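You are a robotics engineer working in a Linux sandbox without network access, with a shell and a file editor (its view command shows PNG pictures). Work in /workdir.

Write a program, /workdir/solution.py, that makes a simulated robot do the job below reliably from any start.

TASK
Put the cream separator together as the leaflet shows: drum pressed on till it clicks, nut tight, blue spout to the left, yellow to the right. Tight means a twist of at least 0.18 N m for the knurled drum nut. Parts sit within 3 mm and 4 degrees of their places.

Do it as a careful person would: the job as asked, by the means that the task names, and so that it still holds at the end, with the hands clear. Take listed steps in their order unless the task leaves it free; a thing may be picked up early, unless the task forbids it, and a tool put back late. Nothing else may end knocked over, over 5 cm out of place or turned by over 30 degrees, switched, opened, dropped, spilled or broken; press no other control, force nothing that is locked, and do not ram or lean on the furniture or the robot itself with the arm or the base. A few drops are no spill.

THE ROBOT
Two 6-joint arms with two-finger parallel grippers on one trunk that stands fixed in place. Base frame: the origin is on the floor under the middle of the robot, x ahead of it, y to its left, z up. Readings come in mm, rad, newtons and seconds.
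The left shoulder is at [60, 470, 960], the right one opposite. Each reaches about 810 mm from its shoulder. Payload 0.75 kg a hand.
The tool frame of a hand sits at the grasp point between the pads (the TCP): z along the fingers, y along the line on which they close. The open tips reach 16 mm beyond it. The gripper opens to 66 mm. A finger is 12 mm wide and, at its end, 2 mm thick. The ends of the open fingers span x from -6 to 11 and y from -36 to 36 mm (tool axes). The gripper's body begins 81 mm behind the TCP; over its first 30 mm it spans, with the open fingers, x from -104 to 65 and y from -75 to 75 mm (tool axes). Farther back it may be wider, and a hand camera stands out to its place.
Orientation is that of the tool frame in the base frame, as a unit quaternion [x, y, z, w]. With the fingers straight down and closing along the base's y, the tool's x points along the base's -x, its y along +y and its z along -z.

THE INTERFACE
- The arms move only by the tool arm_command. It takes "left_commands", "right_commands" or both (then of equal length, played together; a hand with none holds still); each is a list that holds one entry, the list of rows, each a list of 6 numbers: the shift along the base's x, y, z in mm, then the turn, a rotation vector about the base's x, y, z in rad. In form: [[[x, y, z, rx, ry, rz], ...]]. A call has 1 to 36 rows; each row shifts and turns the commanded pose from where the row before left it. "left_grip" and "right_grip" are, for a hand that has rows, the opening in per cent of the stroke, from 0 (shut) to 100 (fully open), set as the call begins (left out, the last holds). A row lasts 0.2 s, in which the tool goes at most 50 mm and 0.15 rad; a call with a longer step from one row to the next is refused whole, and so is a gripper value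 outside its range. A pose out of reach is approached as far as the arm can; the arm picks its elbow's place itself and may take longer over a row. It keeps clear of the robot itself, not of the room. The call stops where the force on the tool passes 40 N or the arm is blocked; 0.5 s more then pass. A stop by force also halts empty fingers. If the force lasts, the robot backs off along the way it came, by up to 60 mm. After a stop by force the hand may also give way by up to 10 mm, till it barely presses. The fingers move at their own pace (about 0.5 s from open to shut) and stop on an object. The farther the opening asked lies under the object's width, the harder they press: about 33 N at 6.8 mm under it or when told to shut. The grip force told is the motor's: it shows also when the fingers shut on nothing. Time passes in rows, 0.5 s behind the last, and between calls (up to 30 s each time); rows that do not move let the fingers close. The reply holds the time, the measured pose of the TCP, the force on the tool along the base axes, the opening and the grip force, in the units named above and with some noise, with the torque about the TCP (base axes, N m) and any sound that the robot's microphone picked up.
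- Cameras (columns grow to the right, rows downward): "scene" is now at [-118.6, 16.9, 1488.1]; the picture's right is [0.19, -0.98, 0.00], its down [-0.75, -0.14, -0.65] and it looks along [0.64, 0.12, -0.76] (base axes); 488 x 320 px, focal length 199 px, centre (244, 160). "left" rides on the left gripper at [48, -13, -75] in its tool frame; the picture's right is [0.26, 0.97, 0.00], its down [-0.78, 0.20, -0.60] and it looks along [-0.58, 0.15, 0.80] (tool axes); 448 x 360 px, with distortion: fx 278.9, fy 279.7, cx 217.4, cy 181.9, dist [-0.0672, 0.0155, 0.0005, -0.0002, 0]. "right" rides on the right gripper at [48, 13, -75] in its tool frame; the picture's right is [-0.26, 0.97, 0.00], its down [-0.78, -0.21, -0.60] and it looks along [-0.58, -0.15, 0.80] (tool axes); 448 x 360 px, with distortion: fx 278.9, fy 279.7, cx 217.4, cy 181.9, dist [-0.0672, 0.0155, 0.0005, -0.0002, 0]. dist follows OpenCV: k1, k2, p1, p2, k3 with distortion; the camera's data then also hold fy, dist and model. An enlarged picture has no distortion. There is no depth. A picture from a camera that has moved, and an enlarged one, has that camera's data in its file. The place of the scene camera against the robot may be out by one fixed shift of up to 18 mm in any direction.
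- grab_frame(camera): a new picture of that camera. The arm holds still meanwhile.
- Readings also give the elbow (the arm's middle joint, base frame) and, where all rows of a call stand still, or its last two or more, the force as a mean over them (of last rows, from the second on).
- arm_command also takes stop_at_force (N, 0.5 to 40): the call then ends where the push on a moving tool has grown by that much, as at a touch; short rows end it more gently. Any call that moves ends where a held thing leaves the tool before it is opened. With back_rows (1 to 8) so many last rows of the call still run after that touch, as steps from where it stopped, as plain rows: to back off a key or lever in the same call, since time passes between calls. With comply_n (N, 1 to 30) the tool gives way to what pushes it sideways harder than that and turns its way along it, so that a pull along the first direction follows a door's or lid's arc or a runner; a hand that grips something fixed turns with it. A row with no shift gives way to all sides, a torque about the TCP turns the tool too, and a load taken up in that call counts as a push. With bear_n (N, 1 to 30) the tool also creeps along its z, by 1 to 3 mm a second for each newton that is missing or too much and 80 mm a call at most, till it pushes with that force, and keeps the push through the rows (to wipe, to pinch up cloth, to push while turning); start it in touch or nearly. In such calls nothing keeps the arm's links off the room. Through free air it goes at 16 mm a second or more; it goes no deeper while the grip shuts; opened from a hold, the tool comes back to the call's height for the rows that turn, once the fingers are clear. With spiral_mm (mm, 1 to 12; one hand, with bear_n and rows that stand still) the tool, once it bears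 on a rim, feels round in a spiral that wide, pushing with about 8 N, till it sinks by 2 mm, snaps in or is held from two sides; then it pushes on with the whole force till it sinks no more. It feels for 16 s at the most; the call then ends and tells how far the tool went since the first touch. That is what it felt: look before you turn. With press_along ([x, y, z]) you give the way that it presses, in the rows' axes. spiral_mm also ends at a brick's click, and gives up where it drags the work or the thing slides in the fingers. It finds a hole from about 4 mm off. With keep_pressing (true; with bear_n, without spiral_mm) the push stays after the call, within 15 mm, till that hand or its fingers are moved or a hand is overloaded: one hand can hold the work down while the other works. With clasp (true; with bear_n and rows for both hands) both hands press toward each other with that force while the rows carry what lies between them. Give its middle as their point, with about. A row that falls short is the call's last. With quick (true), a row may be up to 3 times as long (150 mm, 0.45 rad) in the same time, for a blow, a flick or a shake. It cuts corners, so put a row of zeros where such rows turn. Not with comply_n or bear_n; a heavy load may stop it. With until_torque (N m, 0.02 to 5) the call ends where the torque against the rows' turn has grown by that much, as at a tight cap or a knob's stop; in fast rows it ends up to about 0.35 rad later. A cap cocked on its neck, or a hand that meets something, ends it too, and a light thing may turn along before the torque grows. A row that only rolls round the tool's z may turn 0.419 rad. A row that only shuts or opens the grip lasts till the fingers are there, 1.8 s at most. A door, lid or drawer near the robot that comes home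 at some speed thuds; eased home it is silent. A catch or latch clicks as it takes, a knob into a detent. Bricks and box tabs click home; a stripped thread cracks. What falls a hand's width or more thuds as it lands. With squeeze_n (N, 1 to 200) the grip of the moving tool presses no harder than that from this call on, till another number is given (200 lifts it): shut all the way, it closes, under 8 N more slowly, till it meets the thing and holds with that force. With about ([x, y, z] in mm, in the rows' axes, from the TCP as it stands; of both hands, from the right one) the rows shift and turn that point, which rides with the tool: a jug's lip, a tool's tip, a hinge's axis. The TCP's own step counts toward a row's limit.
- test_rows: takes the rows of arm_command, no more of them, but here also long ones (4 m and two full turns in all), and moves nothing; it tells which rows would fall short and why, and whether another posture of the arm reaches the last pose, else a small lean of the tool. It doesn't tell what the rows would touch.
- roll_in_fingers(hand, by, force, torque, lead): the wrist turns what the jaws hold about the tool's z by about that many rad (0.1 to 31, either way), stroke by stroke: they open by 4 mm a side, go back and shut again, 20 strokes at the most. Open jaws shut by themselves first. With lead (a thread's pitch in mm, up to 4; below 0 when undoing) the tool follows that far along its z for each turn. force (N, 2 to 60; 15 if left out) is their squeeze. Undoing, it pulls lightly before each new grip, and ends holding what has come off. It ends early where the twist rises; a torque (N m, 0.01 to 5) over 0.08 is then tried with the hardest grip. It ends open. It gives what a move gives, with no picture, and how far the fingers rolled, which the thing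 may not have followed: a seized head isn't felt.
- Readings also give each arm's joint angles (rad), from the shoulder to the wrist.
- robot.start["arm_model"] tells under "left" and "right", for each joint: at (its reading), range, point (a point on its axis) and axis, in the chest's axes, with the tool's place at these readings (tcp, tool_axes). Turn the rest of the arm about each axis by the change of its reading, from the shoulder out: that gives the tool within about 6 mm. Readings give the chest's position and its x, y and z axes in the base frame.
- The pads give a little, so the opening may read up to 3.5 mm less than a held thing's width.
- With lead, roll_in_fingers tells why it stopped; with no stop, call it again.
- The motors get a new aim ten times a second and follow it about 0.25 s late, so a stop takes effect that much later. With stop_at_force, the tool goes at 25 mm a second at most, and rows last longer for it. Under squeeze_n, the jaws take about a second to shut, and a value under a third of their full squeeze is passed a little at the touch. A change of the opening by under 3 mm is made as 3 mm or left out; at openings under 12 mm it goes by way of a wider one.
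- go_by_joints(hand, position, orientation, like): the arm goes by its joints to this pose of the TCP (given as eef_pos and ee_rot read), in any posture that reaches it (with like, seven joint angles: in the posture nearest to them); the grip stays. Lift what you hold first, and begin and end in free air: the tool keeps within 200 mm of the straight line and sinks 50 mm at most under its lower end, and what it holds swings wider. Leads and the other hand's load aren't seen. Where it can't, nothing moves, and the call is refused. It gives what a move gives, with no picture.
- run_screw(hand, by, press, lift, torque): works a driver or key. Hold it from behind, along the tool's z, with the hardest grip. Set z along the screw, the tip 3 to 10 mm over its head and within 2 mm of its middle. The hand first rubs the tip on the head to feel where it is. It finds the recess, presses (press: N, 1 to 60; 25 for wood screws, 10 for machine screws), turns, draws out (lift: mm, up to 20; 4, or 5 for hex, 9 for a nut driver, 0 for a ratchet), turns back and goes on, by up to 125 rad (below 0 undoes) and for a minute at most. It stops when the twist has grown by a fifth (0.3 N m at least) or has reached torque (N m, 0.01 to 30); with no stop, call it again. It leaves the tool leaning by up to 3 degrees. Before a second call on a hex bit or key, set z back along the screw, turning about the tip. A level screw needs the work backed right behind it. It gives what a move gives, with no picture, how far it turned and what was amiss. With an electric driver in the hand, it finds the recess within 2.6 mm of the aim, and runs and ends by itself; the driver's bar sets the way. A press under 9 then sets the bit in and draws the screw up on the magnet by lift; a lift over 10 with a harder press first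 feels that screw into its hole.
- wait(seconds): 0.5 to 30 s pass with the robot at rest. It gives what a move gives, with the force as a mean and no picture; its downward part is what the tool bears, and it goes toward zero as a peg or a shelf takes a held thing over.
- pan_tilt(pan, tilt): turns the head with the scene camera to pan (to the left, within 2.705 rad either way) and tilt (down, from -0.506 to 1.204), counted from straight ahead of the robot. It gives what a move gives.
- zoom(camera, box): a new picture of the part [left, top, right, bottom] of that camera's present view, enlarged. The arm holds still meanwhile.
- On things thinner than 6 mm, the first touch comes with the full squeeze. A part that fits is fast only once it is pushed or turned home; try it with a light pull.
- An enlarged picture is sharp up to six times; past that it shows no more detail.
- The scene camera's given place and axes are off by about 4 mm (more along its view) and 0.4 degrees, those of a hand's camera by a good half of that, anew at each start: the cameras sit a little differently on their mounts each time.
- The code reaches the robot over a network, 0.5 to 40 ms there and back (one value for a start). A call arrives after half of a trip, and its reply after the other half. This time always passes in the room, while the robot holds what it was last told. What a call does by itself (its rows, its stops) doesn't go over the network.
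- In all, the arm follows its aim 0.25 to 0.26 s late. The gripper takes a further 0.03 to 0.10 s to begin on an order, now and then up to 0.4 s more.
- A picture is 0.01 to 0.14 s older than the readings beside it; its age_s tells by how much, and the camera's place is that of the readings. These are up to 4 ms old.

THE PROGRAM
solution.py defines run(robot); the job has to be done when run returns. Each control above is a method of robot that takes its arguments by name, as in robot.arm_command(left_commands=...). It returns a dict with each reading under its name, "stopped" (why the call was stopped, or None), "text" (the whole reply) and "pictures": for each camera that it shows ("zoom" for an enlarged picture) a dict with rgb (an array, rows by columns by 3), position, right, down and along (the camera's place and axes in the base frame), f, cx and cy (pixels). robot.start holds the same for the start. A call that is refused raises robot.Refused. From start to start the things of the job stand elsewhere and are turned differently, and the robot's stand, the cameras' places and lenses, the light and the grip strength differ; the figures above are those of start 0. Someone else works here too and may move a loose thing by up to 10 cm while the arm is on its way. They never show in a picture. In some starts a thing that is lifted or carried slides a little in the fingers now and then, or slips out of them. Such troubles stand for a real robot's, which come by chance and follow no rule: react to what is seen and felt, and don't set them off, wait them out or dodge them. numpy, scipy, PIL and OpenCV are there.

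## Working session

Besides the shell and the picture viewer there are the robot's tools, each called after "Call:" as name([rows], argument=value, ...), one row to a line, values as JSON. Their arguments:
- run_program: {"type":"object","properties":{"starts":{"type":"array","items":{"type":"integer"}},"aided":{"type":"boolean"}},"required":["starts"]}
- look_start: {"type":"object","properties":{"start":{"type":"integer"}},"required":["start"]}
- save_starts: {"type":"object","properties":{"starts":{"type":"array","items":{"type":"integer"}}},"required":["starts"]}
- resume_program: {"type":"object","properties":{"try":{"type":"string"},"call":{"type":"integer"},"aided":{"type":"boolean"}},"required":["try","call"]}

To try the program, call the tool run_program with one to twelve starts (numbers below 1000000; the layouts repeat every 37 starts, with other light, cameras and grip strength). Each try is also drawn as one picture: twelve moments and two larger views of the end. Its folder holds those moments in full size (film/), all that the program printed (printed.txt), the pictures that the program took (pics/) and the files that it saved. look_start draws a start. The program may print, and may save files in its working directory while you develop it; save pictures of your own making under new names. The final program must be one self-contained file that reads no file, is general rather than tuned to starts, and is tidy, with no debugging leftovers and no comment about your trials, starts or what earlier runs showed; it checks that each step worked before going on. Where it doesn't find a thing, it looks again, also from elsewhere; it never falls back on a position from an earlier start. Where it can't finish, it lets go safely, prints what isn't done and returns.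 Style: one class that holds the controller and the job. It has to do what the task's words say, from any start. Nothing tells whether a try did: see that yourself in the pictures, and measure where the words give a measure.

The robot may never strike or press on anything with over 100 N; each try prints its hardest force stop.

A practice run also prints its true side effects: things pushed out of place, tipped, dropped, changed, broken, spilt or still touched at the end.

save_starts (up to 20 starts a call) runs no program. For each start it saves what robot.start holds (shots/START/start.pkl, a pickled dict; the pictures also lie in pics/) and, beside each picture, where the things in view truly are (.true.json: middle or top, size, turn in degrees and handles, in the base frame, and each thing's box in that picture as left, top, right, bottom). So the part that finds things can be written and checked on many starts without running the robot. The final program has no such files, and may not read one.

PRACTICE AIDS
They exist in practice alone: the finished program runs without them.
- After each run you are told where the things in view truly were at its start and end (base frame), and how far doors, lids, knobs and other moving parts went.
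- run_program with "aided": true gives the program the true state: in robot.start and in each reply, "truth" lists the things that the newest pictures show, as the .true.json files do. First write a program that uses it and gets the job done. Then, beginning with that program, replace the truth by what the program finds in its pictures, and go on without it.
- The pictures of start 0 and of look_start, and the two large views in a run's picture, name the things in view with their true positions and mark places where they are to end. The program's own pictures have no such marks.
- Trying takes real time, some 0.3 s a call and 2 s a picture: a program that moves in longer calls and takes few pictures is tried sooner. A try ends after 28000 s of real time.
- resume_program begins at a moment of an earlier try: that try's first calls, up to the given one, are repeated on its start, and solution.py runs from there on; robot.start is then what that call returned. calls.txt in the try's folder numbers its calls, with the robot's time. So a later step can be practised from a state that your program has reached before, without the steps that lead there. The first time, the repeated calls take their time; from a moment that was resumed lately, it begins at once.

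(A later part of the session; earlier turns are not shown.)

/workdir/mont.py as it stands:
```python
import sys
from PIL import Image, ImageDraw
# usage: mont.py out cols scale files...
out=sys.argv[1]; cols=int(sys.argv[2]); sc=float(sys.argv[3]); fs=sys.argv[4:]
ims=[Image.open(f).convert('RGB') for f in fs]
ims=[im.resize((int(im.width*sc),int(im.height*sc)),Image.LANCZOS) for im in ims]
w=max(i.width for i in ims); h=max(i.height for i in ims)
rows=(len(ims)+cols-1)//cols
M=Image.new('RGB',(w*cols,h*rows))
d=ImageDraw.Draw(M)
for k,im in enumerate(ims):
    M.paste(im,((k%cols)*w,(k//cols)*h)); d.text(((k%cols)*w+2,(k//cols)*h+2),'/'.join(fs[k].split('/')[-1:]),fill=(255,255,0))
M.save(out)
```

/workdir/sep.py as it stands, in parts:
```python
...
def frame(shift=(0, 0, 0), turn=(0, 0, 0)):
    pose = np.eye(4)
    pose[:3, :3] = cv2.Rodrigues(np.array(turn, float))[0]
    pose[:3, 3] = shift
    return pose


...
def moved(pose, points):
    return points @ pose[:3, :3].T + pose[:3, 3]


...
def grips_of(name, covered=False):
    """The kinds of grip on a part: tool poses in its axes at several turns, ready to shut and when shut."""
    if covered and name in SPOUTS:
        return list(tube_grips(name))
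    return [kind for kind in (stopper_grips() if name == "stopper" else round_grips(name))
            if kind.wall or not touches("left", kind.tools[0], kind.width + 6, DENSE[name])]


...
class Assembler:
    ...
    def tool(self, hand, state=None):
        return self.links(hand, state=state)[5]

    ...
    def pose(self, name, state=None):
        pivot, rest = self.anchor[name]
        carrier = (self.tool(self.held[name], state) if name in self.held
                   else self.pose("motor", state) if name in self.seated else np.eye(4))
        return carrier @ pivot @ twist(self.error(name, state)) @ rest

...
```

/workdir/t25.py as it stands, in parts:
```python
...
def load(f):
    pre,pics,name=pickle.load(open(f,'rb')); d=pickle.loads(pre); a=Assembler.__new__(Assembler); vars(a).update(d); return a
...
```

```bash
cd /workdir; grep -a -n "blu[0-9]\|PLAN\|grip . \|TRANSFER" runs/044_start88/log.txt | awk '/PLAN yellow/{f=1} f' | cut -c1-170 | head -60; python mont.py v/a.png 3 0.55 runs/044_start86/ov/0736_left.jpg runs/044_start86/ov/0736_right.jpg runs/044_start86/ov/0736_scene.jpg runs/044_start86/ov/0748_left.jpg runs/044_start86/ov/0748_right.jpg runs/044_start86/ov/0748_scene.jpg
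```

```text
500:PLAN yellow spout right w50 tilt 30->30 final True cost 2.2 0.1s
502:  599 grip r 65 -> 64.8 f0.1
512:  609 grip r 0 -> 48.4 f33.7
520: 0621 match yellow spout q0.73 S:bow41,yel81/116 L:yel64/253 R:blu39,yel75/276 S:yel78/105 L:yel73/230 (0.9 0.5 184.5 tilt -0.0 0.4 yaw 0.1) err[-0.1  0.7 -0.2] tt0
529:  638 grip r 65 -> 65.4 f0.0
531: 0644 match yellow spout q0.75/0.78 S:cov23,blu17,yel83/175,yel91/21 L:dru38,cov44,yel69/366,yel66/25 R:dru43,cov35,blu6,yel68/252,yel79/23 S:blu21,yel90/147,yel93/15
532:TRANSFER yellow spout True [0.4  0.38 0.33 2.87]
534:PLAN yellow spout right w50 tilt 30->30 final True cost 0.4 0.2s
544:  660 grip r 0 -> 48.7 f32.5
545: 0665 match yellow spout q0.71/0.83 S:blu17,yel81/153,yel83/35 L:dru9,yel66/263 R:dru36,yel57/196 S:blu19,yel84/134,yel83/26 L:dru36,blu2,yel75/223 (-0.4 0.3 138.1 ti
550:  670 grip r 65 -> 64.8 f0.0
552: 0676 match yellow spout q0.77/0.83 S:cov42,blu16,yel83/265,yel84/39 L:dru16,yel74/396,yel81/21 R:yel65/240 S:cov45,blu19,yel90/218,yel80/28 L:dru32,blu2,yel77/323,ye
553:TRANSFER yellow spout True [0.1  0.29 0.17 0.33]
555:PLAN chamber left w3 tilt 38->38 final True cost 1.4 0.1s
558:  685 grip l 26 -> 25.7 f0.1
562: 0689 match chamber q0.64 L:blu18,cha64/199 (-53.2 178.5 0.3 tilt -0.1 -0.2) err[0.7 0.4 0.3] tt0
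565:  692 grip l 0 -> 2.5 f33.3
573: 0704 match chamber q0.71 S:blu17,cha78/64 L:yel47,cha65/114 R:cha68/367 S:blu26,cha81/53 R:cha75/227 (0.7 0.3 186.8 tilt -1.1 -0.1) err[ 0.3 -0.8 -0.2] tt2
577: 0712 match chamber q0.60 S:blu19,cha74/72 L:yel48,cha58/115 R:cha47/370 S:bow50,blu21,cha84/59 R:cha71/236 (-0.1 0.4 175.4 tilt -0.1 0.1) err[-0.1  0.5  0.5] tt1
579: 0718 match chamber q0.72 S:bow43,blu18,cha69/64 L:blu48,cha74/120 R:cha66/357 S:bow48,blu25,cha84/52 R:cha78/239 (0.7 1.0 164.9 tilt -0.4 -0.4) err[ 0.5 -0.2 -0.1] t
583:  722 grip l 26 -> 26.4 f0.0
585: 0728 match chamber q0.71 S:blu19,cha79/128 L:cha62/300 R:cha66/427 S:blu29,cha89/106 R:cha78/300 (-0.5 0.8 163.6 tilt 0.1 0.3) err[ 0.6 -0.1 -0.3] tt0
586:TRANSFER chamber True [0.79 0.39 0.29 0.  ]
588:PLAN float left w43 tilt 37->38 final True cost 6.8 0.1s
591:  737 grip l 57 -> 57.4 f0.0
599:  745 grip l 0 -> 41.2 f32.7
607: 0757 match float q0.74 S:hol40,blu16,flo64/13 L:flo81/204 R:flo72/144 S:blu21,flo25/8 R:flo66/62 (0.5 1.4 193.5 tilt 0.1 -0.0) err[0.5 0.4 0.1] tt0
609: 0763 match float q0.78 S:hol42,blu20,flo44/13 L:flo88/205 R:flo74/143 S:blu22,flo23/8 R:flo66/62 (-0.4 1.2 193.4 tilt 0.2 -0.2) err[ 0.6  0.2 -0.1] tt0
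611: 0769 match float q0.79 S:blu17 L:flo88/165 R:flo70/97 S:blu23 R:flo63/43 (-0.9 1.6 180.6 tilt 0.2 -0.7) err[0.1 0.5 0.2] tt0
616:  774 grip l 57 -> 57.4 f0.0
618: 0780 match float q0.91 S:hol49,blu14,flo85/51 L:flo95/249 R:flo92/156 S:blu21,flo77/33 R:flo84/69 (-0.1 0.3 180.3 tilt 0.1 -0.2) err[-0.1  0.2  0.9] tt0
619:TRANSFER float True [0.3  0.31 0.25 0.  ]
621:PLAN bowl left w4 tilt 31->38 final True cost 0.9 0.1s
624:  789 grip l 30 -> 30.1 f0.1
634:  799 grip l 0 -> 3.4 f32.5
639: 0808 match bowl q0.70 S:mot28,blu17,bow75/198 L:bow77/25 R:cha40,bow58/219 S:blu20,bow76/150 R:cha49,bow74/208 (-1.6 1.5 211.5 tilt 0.8 -1.0) err[-0.1 -0.2  0.5] tt1
643: 0816 match bowl q0.74 S:mot27,blu21,bow76/194 L:bow81/25 R:cha46,bow69/217 S:blu23,bow78/149 R:cha49,bow75/208 (-0.7 1.2 210.9 tilt -0.1 -0.3) err[ 0.2 -0.1 -0.1] tt
645: 0822 match bowl q0.69 S:mot45,blu18,bow71/165 L:bow82/26 R:bow64/175 S:blu23,bow70/130 R:bow71/166 (0.8 -0.4 201.7 tilt -1.0 -0.1) err[ 0.  -0.4  0.7] tt1
650:  827 grip l 30 -> 30.1 f0.0
652: 0833 match bowl q0.76 S:mot45,blu16,bow79/235 L:bow82/176 R:bow70/185 S:blu20,bow75/164 R:bow72/176 (-0.6 -0.2 200.4 tilt 0.1 0.0) err[ 0.4 -0.2  0.4] tt0
653:TRANSFER bowl True [0.71 0.41 0.07 0.  ]
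655:PLAN stopper right w44 tilt 60->60 final True cost 3.1 0.4s
668:  851 grip r 0 -> 42.8 f33.0
672:  855 grip l 66 -> 66.0 f0.0
674: 0859 match bowl q0.71 S:blu20,bow69/135 L:bow72/273 R:bow70/90,sto37 (-0.5 0.5 200.0 tilt 0.0 0.0) err[ 0.6  0.5 -0. ] tt0
678: 0867 match stopper q0.75/0.84 S: L:sto74/110 R:sto82/29,sto84/49 S:blu23 L:sto72/48 (0.4 -0.1 231.2 tilt -0.1 0.0 yaw 89.7) err[ 0.3 -0.1 -0.7] tt0
680: 0873 match stopper q0.76/0.84 S: L:sto71/97 R:sto91/29,sto84/49 S:blu24 L:sto80/40 (0.0 0.5 220.3 tilt -0.4 -0.2 yaw 89.9) err[ 0.6 -0.6 -0.6] tt1
682: 0879 match stopper q0.74/0.86 S:cha39 L:sto71/95 R:sto90/29,sto86/49 S:blu25 L:sto72/39 (-0.2 0.6 213.6 tilt -0.4 -0.1 yaw 90.0) err[ 0.5 -0.6 -0.3] tt1
684: 0885 match stopper q0.78/0.86 S:cha43 L:sto75/93 R:sto96/29,sto86/48 S:blu26 L:sto69/36 (-0.2 0.7 209.2 tilt -0.1 0.1 yaw 90.1) err[ 0.7 -0.2 -0.7] tt1
686: 0891 match stopper q0.84/0.80 S: L:sto83/73 R:sto93/29,sto80/48 S:blu24 L:sto80/30 (-0.2 1.1 207.6 tilt -0.1 -0.1 yaw 90.2) err[ 0.6  0.  -0.3] tt1
688: 0897 match stopper q0.82/0.82 S: L:sto79/73 R:sto95/29,sto82/49 S:blu25 L:sto79/30 (-0.3 0.9 207.7 tilt -0.0 -0.0 yaw 89.9) err[ 0.7 -0.1 -0.2] tt0
691:  899 grip r 64 -> 63.9 f0.0
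693: 0905 match stopper q0.84/0.58 S: L:sto80/80,sto68/86 R:sto90/27,sto52/74 S:blu24 L:sto89/34,sto45/28 (-0.2 0.3 206.8 tilt 0.1 -0.0 yaw 89.9) err[ 0.9 -0.8 -1.1] tt0
694:TRANSFER stopper True [0.22 1.38 0.08 0.  ]
698:  908 grip r 66 -> 63.9 f0.0
700: 0915 match blue spout q0.78/0.09 S:blu77/86,blu17/60 L:blu74/68,blu3/85 R:blu82/85 S:blu84/45,blu23/28 L:blu76/45,blu3/63,bow35 R:blu76/49 (-0.1 0.8 112.2 tilt 0.0 0
701: 0915b match blue spout q0.80/0.14 S:blu82/106,blu8/69 L:blu84/86,blu17/85 R:blu66/88 S:blu90/59,blu12/33 L:blu85/60,blu16/63,bow29 R:blu79/51 (-0.1 0.8 112.2 tilt 0.
702: 0918 match yellow spout q0.84/0.78 S:blu19,yel84/108,yel87/52 L:blu0,yel84/116 R:yel73/77,yel67/87 S:blu26,yel94/63,yel89/26 L:blu3,yel88/78,bow32 R:yel80/52,yel82/5
703: 0921 match chamber q0.70 S:blu15,cha77/60 L:cha69/159,bow49 R:cha67/150 S:blu23,cha74/35 L:blu4,cha69/107,bow32 R:cha71/99 (0.1 1.2 163.8 tilt 0.1 -0.1) err[ 0.1  0.
704: 0924 match bowl q0.79 S:mot46,blu18,bow75/385 L:blu4,bow85/50 R:bow84/62 S:blu23,bow82/330 L:blu4,bow84/41 R:bow81/49 (-0.4 0.3 200.6 tilt 0.1 -0.1) err[-0.3  0.2  0
```

View /workdir/v/a.png

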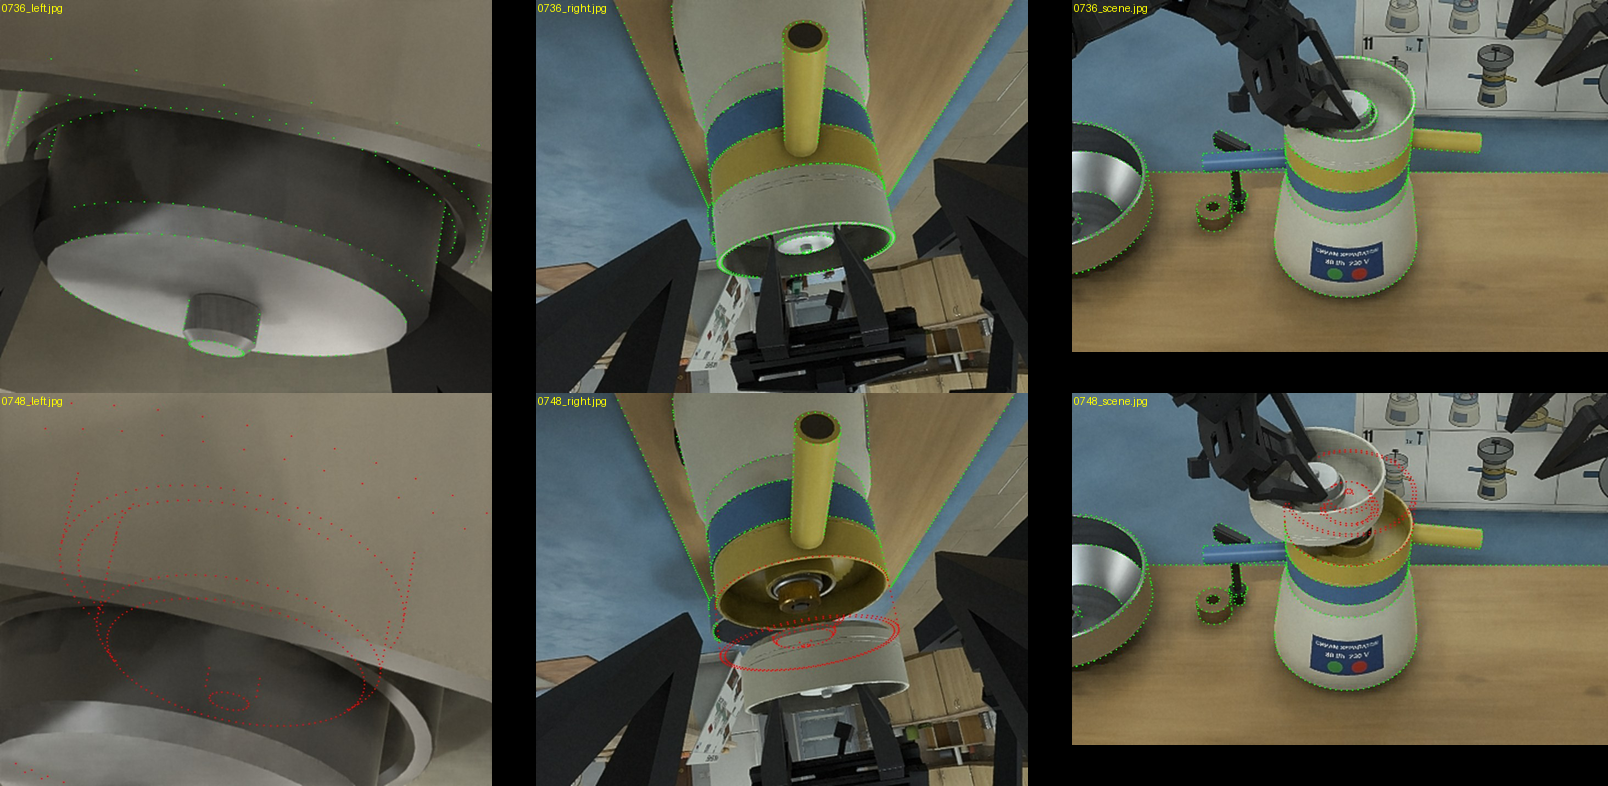

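```bash
cd /workdir; grep -a -h "PLAN float" runs/0[34]*/log.txt | awk '{print $3,$4,$6,$8,($10>4.9?"drop":"")}' | sed 's/[0-9]*->//' | sort | uniq -c; cat > t38.py <<'E'
from t25 import *
def dist(tool,op,pts):
    local=moved(inv(tool),pts); b=np.c_[local[:,0],abs(local[:,1])-op/2,local[:,2]]
    d=(FINGER.planes[:,:3]@b.T+FINGER.planes[:,3:]).max(0); i=d.argmin(); return d[i],local[i]
rim=SKINS['chamber'][np.hypot(*SKINS['chamber'][:,:2].T)>50]
for k in grips_of('float'):
    t=np.degrees(np.arccos(-k.tools[0][2,2]))
    if k.width>40 and 20<t<62:
        for dz in (0,4):
            T=frame((0,0,16+dz))@k.tools[0]; print('float',round(t),dz,[(op,dist(T,op,rim)[0].round(1)) for op in (41,47,49,52,57)],dist(T,57,rim)[1].round())
rim=SKINS['yellow spout'][np.hypot(*SKINS['yellow spout'][:,:2].T)>50]
for k in grips_of('yellow spout'):
    t=np.degrees(np.arccos(-k.tools[0][2,2]))
    if k.width>40: print('yellow',round(t),[(op,dist(k.tools[0],op,rim)[0].round(1)) for op in (48,58,65)])
a=load('runs/044_start86/ov/0748.pkl'); b=load('runs/044_start86/ov/0736.pkl'); H=inv(b.pose('float'))@b.tool('left'); print(H, b.move.hold)
R=pickle.load(open('runs/044_start86/rec.pkl','rb'))
for n,k,kw,r in R:
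    if 736<=n<=743 and 'left_eef_pos' in r: print(n,r['left_eef_pos'],r['left_contact_force'],r['left_gripper_width'],r['left_grasp_force'])
rim=SKINS['chamber'][np.hypot(*SKINS['chamber'][:,:2].T)>50]
print(dist(inv(b.pose('chamber'))@b.tool('left'),57,rim))
E
OMP_NUM_THREADS=1 python t38.py; awk '/PLAN blue spout right w3 tilt 23/{f=1} /PLAN yellow spout right w50 tilt 30->30 final True cost 0.4/{f=0} f' runs/044_start88/log.txt | tail -52 | cut -c1-200
```

```text
      1 None    
      8 left w43 0 False drop
      2 left w43 15 False drop
      3 left w43 23 True 
     10 left w43 30 True 
      1 left w43 30 True drop
     20 left w43 38 True 
      2 left w43 38 True drop
      2 left w43 45 True 
      1 left w43 45 True drop
      1 left w43 52 True 
      8 left w43 52 True drop
      2 right w43 15 True 
      4 right w43 23 True 
      1 right w43 23 True drop
      8 right w43 30 True 
      3 right w43 38 True 
      1 right w43 38 True drop
      2 right w43 45 True 
      1 right w8 15 True drop
float 23 0 [(41, np.float64(16.8)), (47, np.float64(15.1)), (49, np.float64(14.6)), (52, np.float64(13.7)), (57, np.float64(12.1))] [ 28.  48. -11.]
float 23 4 [(41, np.float64(19.3)), (47, np.float64(17.5)), (49, np.float64(17.0)), (52, np.float64(16.1)), (57, np.float64(14.5))] [29. 48. -7.]
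float 30 0 [(41, np.float64(13.5)), (47, np.float64(12.0)), (49, np.float64(11.3)), (52, np.float64(10.6)), (57, np.float64(9.3))] [ 25. -48. -14.]
float 30 4 [(41, np.float64(16.0)), (47, np.float64(14.6)), (49, np.float64(14.0)), (52, np.float64(13.2)), (57, np.float64(11.9))] [ 27. -48. -10.]
float 38 0 [(41, np.float64(9.6)), (47, np.float64(8.5)), (49, np.float64(7.9)), (52, np.float64(7.2)), (57, np.float64(6.2))] [ 23. -47. -17.]
float 38 4 [(41, np.float64(12.4)), (47, np.float64(11.1)), (49, np.float64(10.9)), (52, np.float64(10.2)), (57, np.float64(8.9))] [ 25.  47. -14.]
float 45 0 [(41, np.float64(5.5)), (47, np.float64(4.5)), (49, np.float64(3.9)), (52, np.float64(3.4)), (57, np.float64(2.6))] [ 20.  46. -20.]
float 45 4 [(41, np.float64(8.5)), (47, np.float64(7.4)), (49, np.float64(7.1)), (52, np.float64(6.6)), (57, np.float64(5.7))] [ 23.  46. -18.]
float 52 0 [(41, np.float64(1.0)), (47, np.float64(0.2)), (49, np.float64(-0.2)), (52, np.float64(-0.6)), (57, np.float64(-1.2))] [ 17. -45. -24.]
float 52 4 [(41, np.float64(4.3)), (47, np.float64(3.5)), (49, np.float64(3.1)), (52, np.float64(2.7)), (57, np.float64(2.2))] [ 20.  46. -21.]
float 60 0 [(41, np.float64(-4.0)), (47, np.float64(-4.6)), (49, np.float64(-4.8)), (52, np.float64(-5.1)), (57, np.float64(-5.4))] [ 15.  42. -31.]
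float 60 4 [(41, np.float64(-0.7)), (47, np.float64(-1.2)), (49, np.float64(-1.5)), (52, np.float64(-1.8)), (57, np.float64(-2.1))] [ 17.  44. -27.]
yellow 0 [(48, np.float64(16.5)), (58, np.float64(13.3)), (65, np.float64(10.9))]
yellow 8 [(48, np.float64(18.0)), (58, np.float64(14.0)), (65, np.float64(11.1))]
yellow 15 [(48, np.float64(16.4)), (58, np.float64(12.6)), (65, np.float64(9.8))]
yellow 23 [(48, np.float64(13.9)), (58, np.float64(10.8)), (65, np.float64(8.4))]
yellow 30 [(48, np.float64(10.5)), (58, np.float64(7.8)), (65, np.float64(5.8))]
yellow 38 [(48, np.float64(6.9)), (58, np.float64(4.6)), (65, np.float64(3.0))]
[[-0.12 -0.99  0.12 -0.6 ]
 [-0.7   0.17  0.7  -4.15]
 [-0.71 -0.   -0.71 25.27]
 [ 0.    0.    0.    1.  ]] [[-0.12 -0.98  0.12 -0.85]
 [-0.7   0.17  0.7  -4.82]
 [-0.71  0.   -0.71 25.97]
 [ 0.    0.    0.    1.  ]]
737 [512.4, -21.7, 964.0] [-7.5, 6.2, -0.8] 41.1 32.9
738 [512.8, -22.2, 964.4] [-2.0, 1.8, 0.5] 41.1 33.2
739 [511.0, -22.9, 964.1] [-5.9, 6.1, -0.9] 41.1 32.9
740 [512.7, -23.6, 964.0] [-1.9, 2.6, 0.4] 41.1 33.3
741 [512.5, -23.1, 963.6] [5.5, -5.5, -0.8] 41.1 32.9
742 [512.6, -22.7, 969.4] [7.3, -5.4, 1.6] 56.9 0.1
743 [506.5, 9.4, 996.7] [9.2, -8.1, -0.7] 57.2 0.1
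(np.float64(2.410357592556057), array([ 20.28,  45.85, -20.4 ]))
  561 drive r 1 miss [-0.3 0.5 1.4|0.1 0.1 -0.0] F [1 2 0] w1.2 
 0566 match blue spout q0.78/0.85 S:bow44,blu79/136,blu79/58 L:cov36,blu80/335,blu89/74 R:cha1,cov22,blu69/77 S:cha3,blu82/123,blu84/46 L:cov42,blu76/357,blu86/78 (-0.4 0.6 132.1 tilt 0.2 -0.1 yaw -17
  567 drive r 3 miss [1.4 -0.3 -0.1|-0.1 -0.2 -0.4] F [4 4 7] w1.2 {'push': 2, 'learn': False}
 0572 match blue spout q0.81/0.84 S:bow45,blu74/97,blu82/60 L:dru42,cov48,blu82/281,blu86/66 R:mot45,cha0,blu78/60 S:cha2,blu85/82,blu80/46 L:dru42,blu81/291,blu86/67 (1.3 -0.3 112.3 tilt -0.4 -0.0 ya
  573 drive r 1 miss [0.6 0.5 0.4|-0.0 0.0 0.1] F [-8 -6 -1] w1.2 {'learn': False}
  574 drive r 1 miss [0.8 0.8 -0.2|0.1 -0.1 -0.1] F [ 7  7 -1] w1.2 
  575 drive r 1 miss [0.7 0.7 -0.1|0.1 -0.1 -0.1] F [7 5 0] w1.2 
  576 drive r 1 miss [0.3 -0.2 -0.2|0.0 -0.0 -0.1] F [ 5  6 -1] w1.2 
  577 grip r 22 -> 22.3 f0.0
  578 drive r 6 miss [1.1 -0.8 -1.8|0.0 -0.0 0.0] F [ 6  6 -1] w22.3 
 0583 match blue spout q0.78/0.86 S:bow45,blu75/227,blu86/60 L:dru32,blu84/344,blu85/62 R:cha0,blu61/237,blu97/8 S:cha2,blu83/198,blu85/46 L:dru32,blu81/353,blu85/64 (0.1 -0.2 111.9 tilt -0.1 -0.0 yaw
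TRANSFER blue spout True [0.28 0.07 0.07 0.07]
TRUE blue spout [  0.   -1.3 112. ] yaw -180.0 tilt 0 foot [112. 144.] motor [515.0, -25.0, 820.0] -90.0
 589 ASTRAY ['chamber'] [('cha', np.float64(0.01), 282)]
  590 drive l 3 miss [1.5 -1.0 1.6|0.0 0.2 -0.2] F [3 0 2] w65.7 
  591 drive r 3 miss [0.5 1.9 1.2|-0.1 -0.1 0.6] F [3 0 2] w22.3 
 597 ASTRAY ['chamber'] [('cha', np.float64(0.02), 282)]
 597 find chamber 8.9 1s (-54.2 178.7 0.0 tilt -0.0 -0.0) err[-0.2  0.7  0.1] tt0
PLAN yellow spout right w50 tilt 30->30 final True cost 2.2 0.1s
CHECKPOINT yel597 call 598
  599 grip r 65 -> 64.8 f0.1
  600 drive r 3 miss [-0.8 -1.7 0.9|-0.3 0.6 -0.1] F [2 1 2] w64.8 
 0601 match yellow spout q0.72/0.79 R:yel72/293,yel79/28 (-113.6 -269.1 0.1 tilt 0.0 0.1 yaw -27.1) err[-0.6 -0.4  0.2] tt0
  602 drive r 4 miss [-2.1 -1.3 -0.6|-0.0 0.8 -0.3] F [-2 -3  2] w64.8 
 0603 match yellow spout q0.72 R:yel72/332,yel65/13 (-113.5 -269.3 0.1 tilt -0.0 0.2 yaw -27.1) err[-0.5 -0.6  0.2] tt0
  604 drive r 3 miss [-2.0 -0.2 -0.2|-0.1 0.5 -0.0] F [-4 -1  2] w64.8 
 0605 match yellow spout q0.75 R:yel75/334 (-113.6 -269.2 0.0 tilt -0.1 0.2 yaw -27.1) err[-0.6 -0.5  0.2] tt0
  606 drive r 1 miss [-2.2 -0.2 -1.4|-0.1 0.6 -0.2] F [-2 -1  2] w64.8 
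  607 drive r 1 miss [-0.7 -0.3 -0.2|0.1 0.4 -0.1] F [ 2  2 -2] w64.8 
  608 drive r 1 miss [-0.7 0.1 -0.2|0.0 0.4 -0.0] F [-1  0  2] w64.8 
  609 grip r 0 -> 48.4 f33.7
  610 drive r 2 miss [-0.7 -0.3 -1.0|0.1 0.1 -0.2] F [ 1  1 -5] w48.4 
 0611 match yellow spout q0.76 R:yel76/277 (-114.0 -268.5 13.3 tilt -0.1 -0.1 yaw -27.1) err[-1.   0.2  0.2] tt0
  612 drive r 16 miss [1.7 -2.4 -0.6|-0.4 -0.1 -0.7] F [ -8 -10  -3] w48.4 
  613 drive l 3 miss [0.0 0.0 1.6|0.0 -0.2 -0.0] F [-8  4 -2] w65.7 
  614 drive r 1 miss [3.1 -2.3 0.2|-0.4 -0.4 -0.8] F [ 3  3 -1] w48.4 
  615 drive r 1 miss [1.9 -1.0 0.4|-0.3 -0.4 -0.6] F [6 9 1] w48.4 
  616 drive r 1 miss [0.5 0.0 -1.2|-0.2 -0.0 0.1] F [10 11  1] w48.4 
 0621 match yellow spout q0.73 S:bow41,yel81/116 L:yel64/253 R:blu39,yel75/276 S:yel78/105 L:yel73/230 (0.9 0.5 184.5 tilt -0.0 0.4 yaw 0.1) err[-0.1  0.7 -0.2] tt0
  622 drive r 5 miss [2.2 -2.3 -2.2|-0.1 0.0 -0.2] F [ 8 10  0] w48.4 
  623 drive r 1 miss [1.0 -0.3 0.1|0.1 -0.1 -0.0] F [ 1  1 -2] w48.4 
  624 drive r 1 miss [1.0 -0.7 3.9|0.1 -0.1 -0.4] F [-6 -6 -2] w48.4 
  625 drive r 1 miss [0.1 0.8 1.0|0.1 -0.2 0.1] F [4 5 1] w48.4 
 0630 match yellow spout q0.64 S:yel78/113 L:yel59/276 R:dru24,cov39,yel50/255 S:yel78/100 L:yel72/234 (0.7 0.5 150.7 tilt 0.1 -0.2 yaw 0.1) err[ 0.8 -0.5  0.6] tt0
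  631 drive r 2 miss [-1.0 -0.1 -0.5|-0.1 0.2 0.4] F [2 4 6] w48.4 {'push': 2, 'learn': False}
 0636 match yellow spout q0.72 S:yel79/112 L:yel67/247 R:dru24,cov27,yel63/203 S:yel79/95 L:yel81/208 (-0.6 -0.1 137.6 tilt -0.2 0.3 yaw 0.2) err[ 0.5 -0.  -0.2] tt0
  637 drive r 1 miss [-0.2 0.6 0.5|0.1 0.1 -0.4] F [-7 -7 -2] w48.4 {'learn': False}
  638 grip r 65 -> 65.4 f0.0
  639 drive r 6 miss [0.3 0.4 0.5|0.1 -0.2 0.0] F [7 9 2] w65.4 
 0644 match yellow spout q0.75/0.78 S:cov23,blu17,yel83/175,yel91/21 L:dru38,cov44,yel69/366,yel66/25 R:dru43,cov35,blu6,yel68/252,yel79/23 S:blu21,yel90/147,yel93/15 L:blu1,yel77/297,yel65/13 (0.0 0.
TRANSFER yellow spout True [0.4  0.38 0.33 2.87]
TRUE yellow spout [ -0.3  -0.1 138. ] yaw -3.0 tilt 0 foot [138. 170.] motor [515.0, -25.0, 820.0] -90.0
```

```bash
cd /workdir; ls runs/044_start86/pics/*.png | tail -42 | xargs -n1 basename | tr '\n' ' '; python mont.py v/a.png 2 0.9 runs/044_start86/ov/0770_left.jpg runs/044_start86/ov/0776_left.jpg runs/044_start86/ov/0753_right.jpg runs/044_start86/ov/0753_scene.jpg
```

```text
787_zoom.png 788_zoom.png 796_zoom.png 797_zoom.png 798_zoom.png 799_zoom.png 800_zoom.png 801_zoom.png 802_zoom.png 803_zoom.png 804_zoom.png 805_zoom.png 806_zoom.png 807_zoom.png 808_zoom.png 809_zoom.png 810_zoom.png 811_zoom.png 815_zoom.png 816_zoom.png 817_zoom.png 818_zoom.png 819_zoom.png 820_zoom.png 823_left.png 826_right.png 830_left.png 833_right.png 835_zoom.png 836_zoom.png 837_zoom.png 838_zoom.png 839_zoom.png 840_zoom.png 842_left.png 845_right.png 849_left.png 852_right.png 855_left.png 858_right.png 862_left.png 865_right.png 
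```

View /workdir/v/a.png

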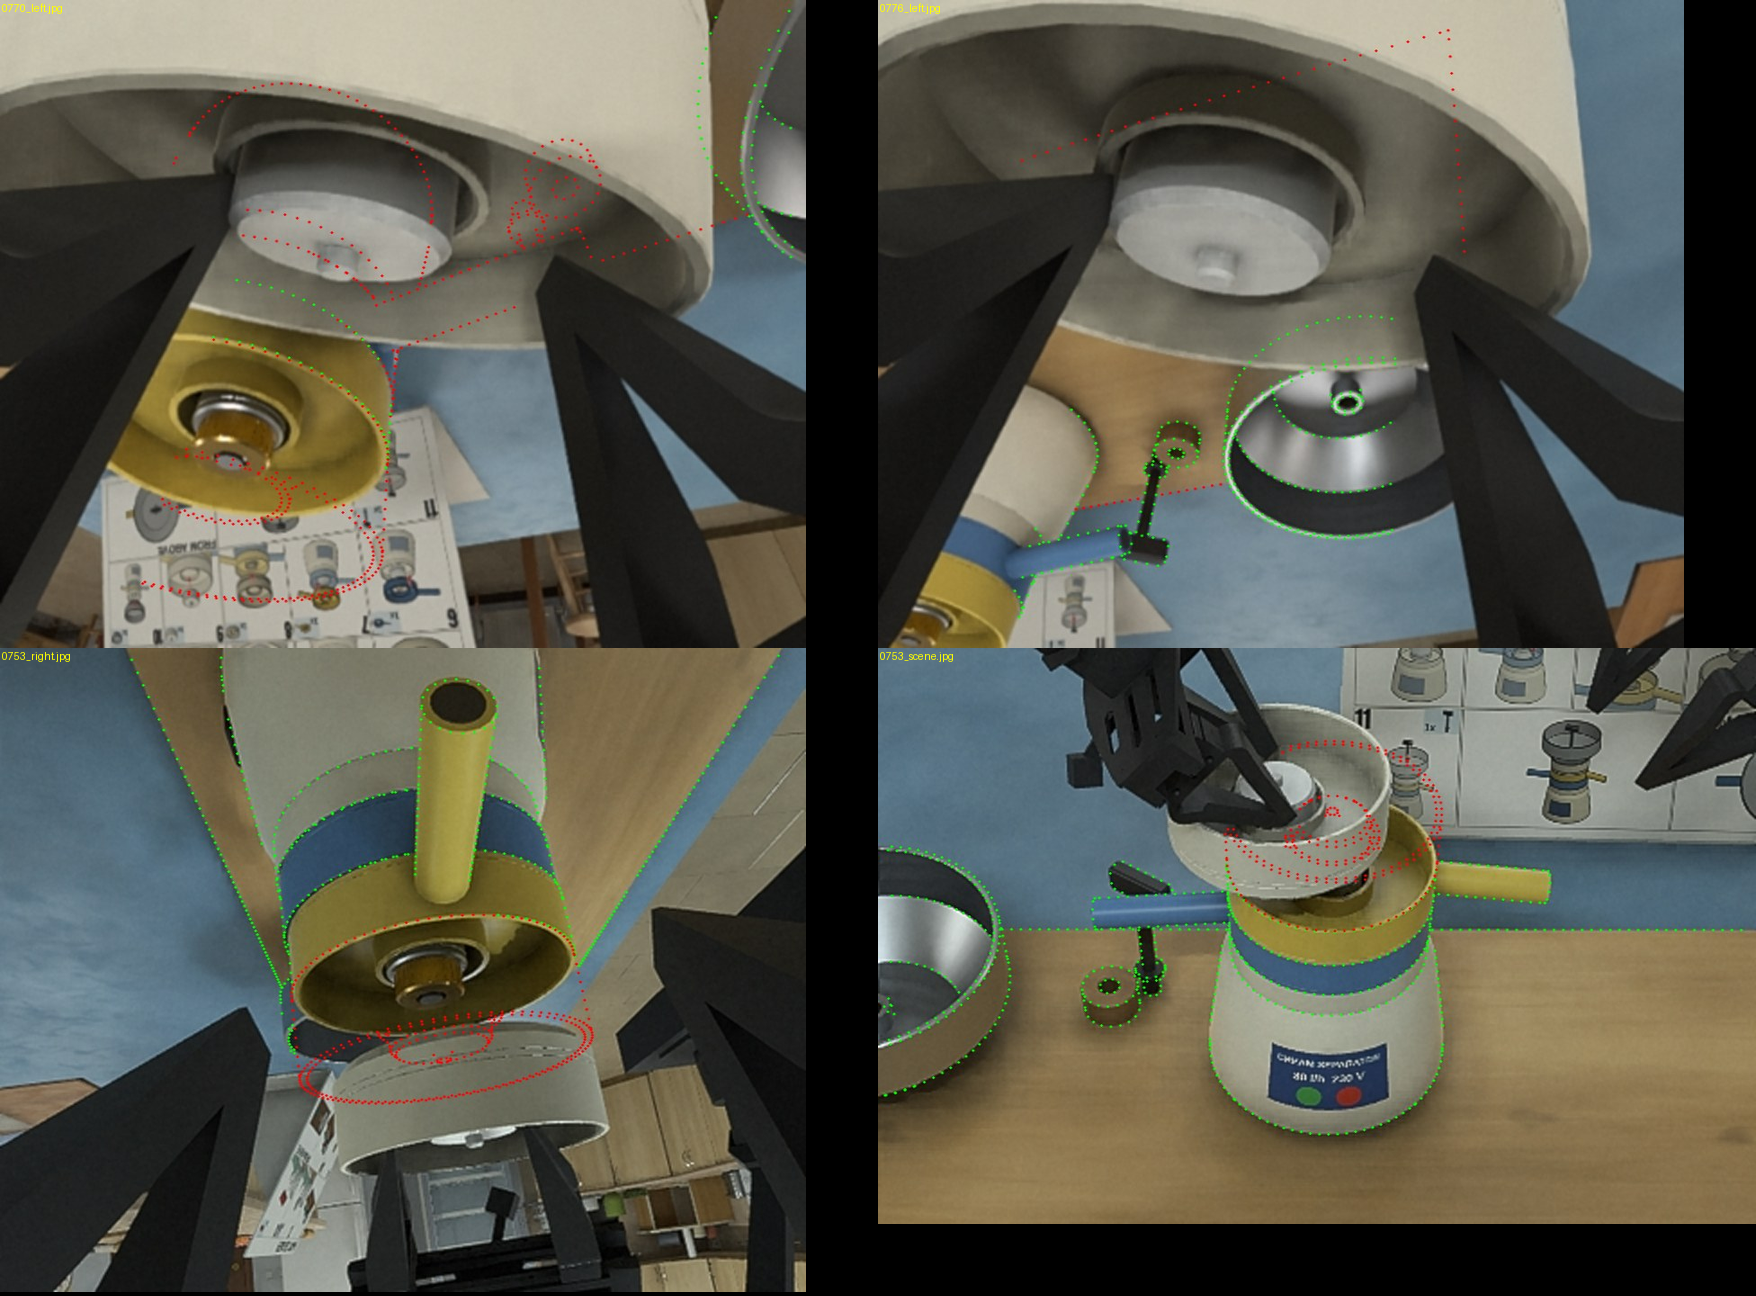

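```bash
cd /workdir && ls && wc -l src/*.py sep.py && cat build.py ed.py full.py
```

```text
__pycache__
build.py
bundle.pkl
collect.py
dev.py
ed.py
ev.sh
fit0.py
fit1.py
fr4.py
full.py
jl.py
kin.py
lg.sh
lib0.py
mont.py
mosaic.py
nutlog.py
off.py
old
pics
runs
sep.py
sf.py
shapes0.py
shots
solution.py
src
start0
t1.py
t10.py
t11.py
t12.py
t13.py
t14.py
t15.py
t16.py
t17.py
t18.py
t19.py
t2.py
t20.py
t21.py
t22.py
t23.py
t24.py
t25.py
t26.py
t27.py
t28.py
t29.py
t3.py
t30.py
t31.py
t32.py
t33.py
t34.py
t35.py
t36.py
t37.py
t38.py
t4.py
t5.py
t6.py
t6b.py
t7.py
t8.py
t9.py
tab2.py
tq.py
trk.py
v
   148 src/a_head.py
   170 src/b_shapes.py
   101 src/c_pictures.py
   124 src/d_consts.py
   115 src/e_state.py
   110 src/f_fit.py
   154 src/g_find.py
   154 src/h_motion.py
   124 src/i_plan.py
   232 src/j_look.py
   483 src/k_job.py
  1915 sep.py
  3830 total
import glob
def build():
    s=''.join(open(f).read() for f in sorted(glob.glob('/workdir/src/*.py')))
    open('/workdir/sep.py','w').write(s)
if __name__=='__main__': build()
import glob
def sub(a,b,fn=None):
    hits=[f for f in ([fn] if fn else sorted(glob.glob('/workdir/src/*.py'))) if a in open(f).read()]
    assert len(hits)==1,(hits,a[:80]); s=open(hits[0]).read(); assert s.count(a)==1,(s.count(a),a[:80]); open(hits[0],'w').write(s.replace(a,b))
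import sys; sys.path.insert(0,'/workdir')
from dev import *
def run(robot): guarded(start(robot),lambda a:a.run())
```

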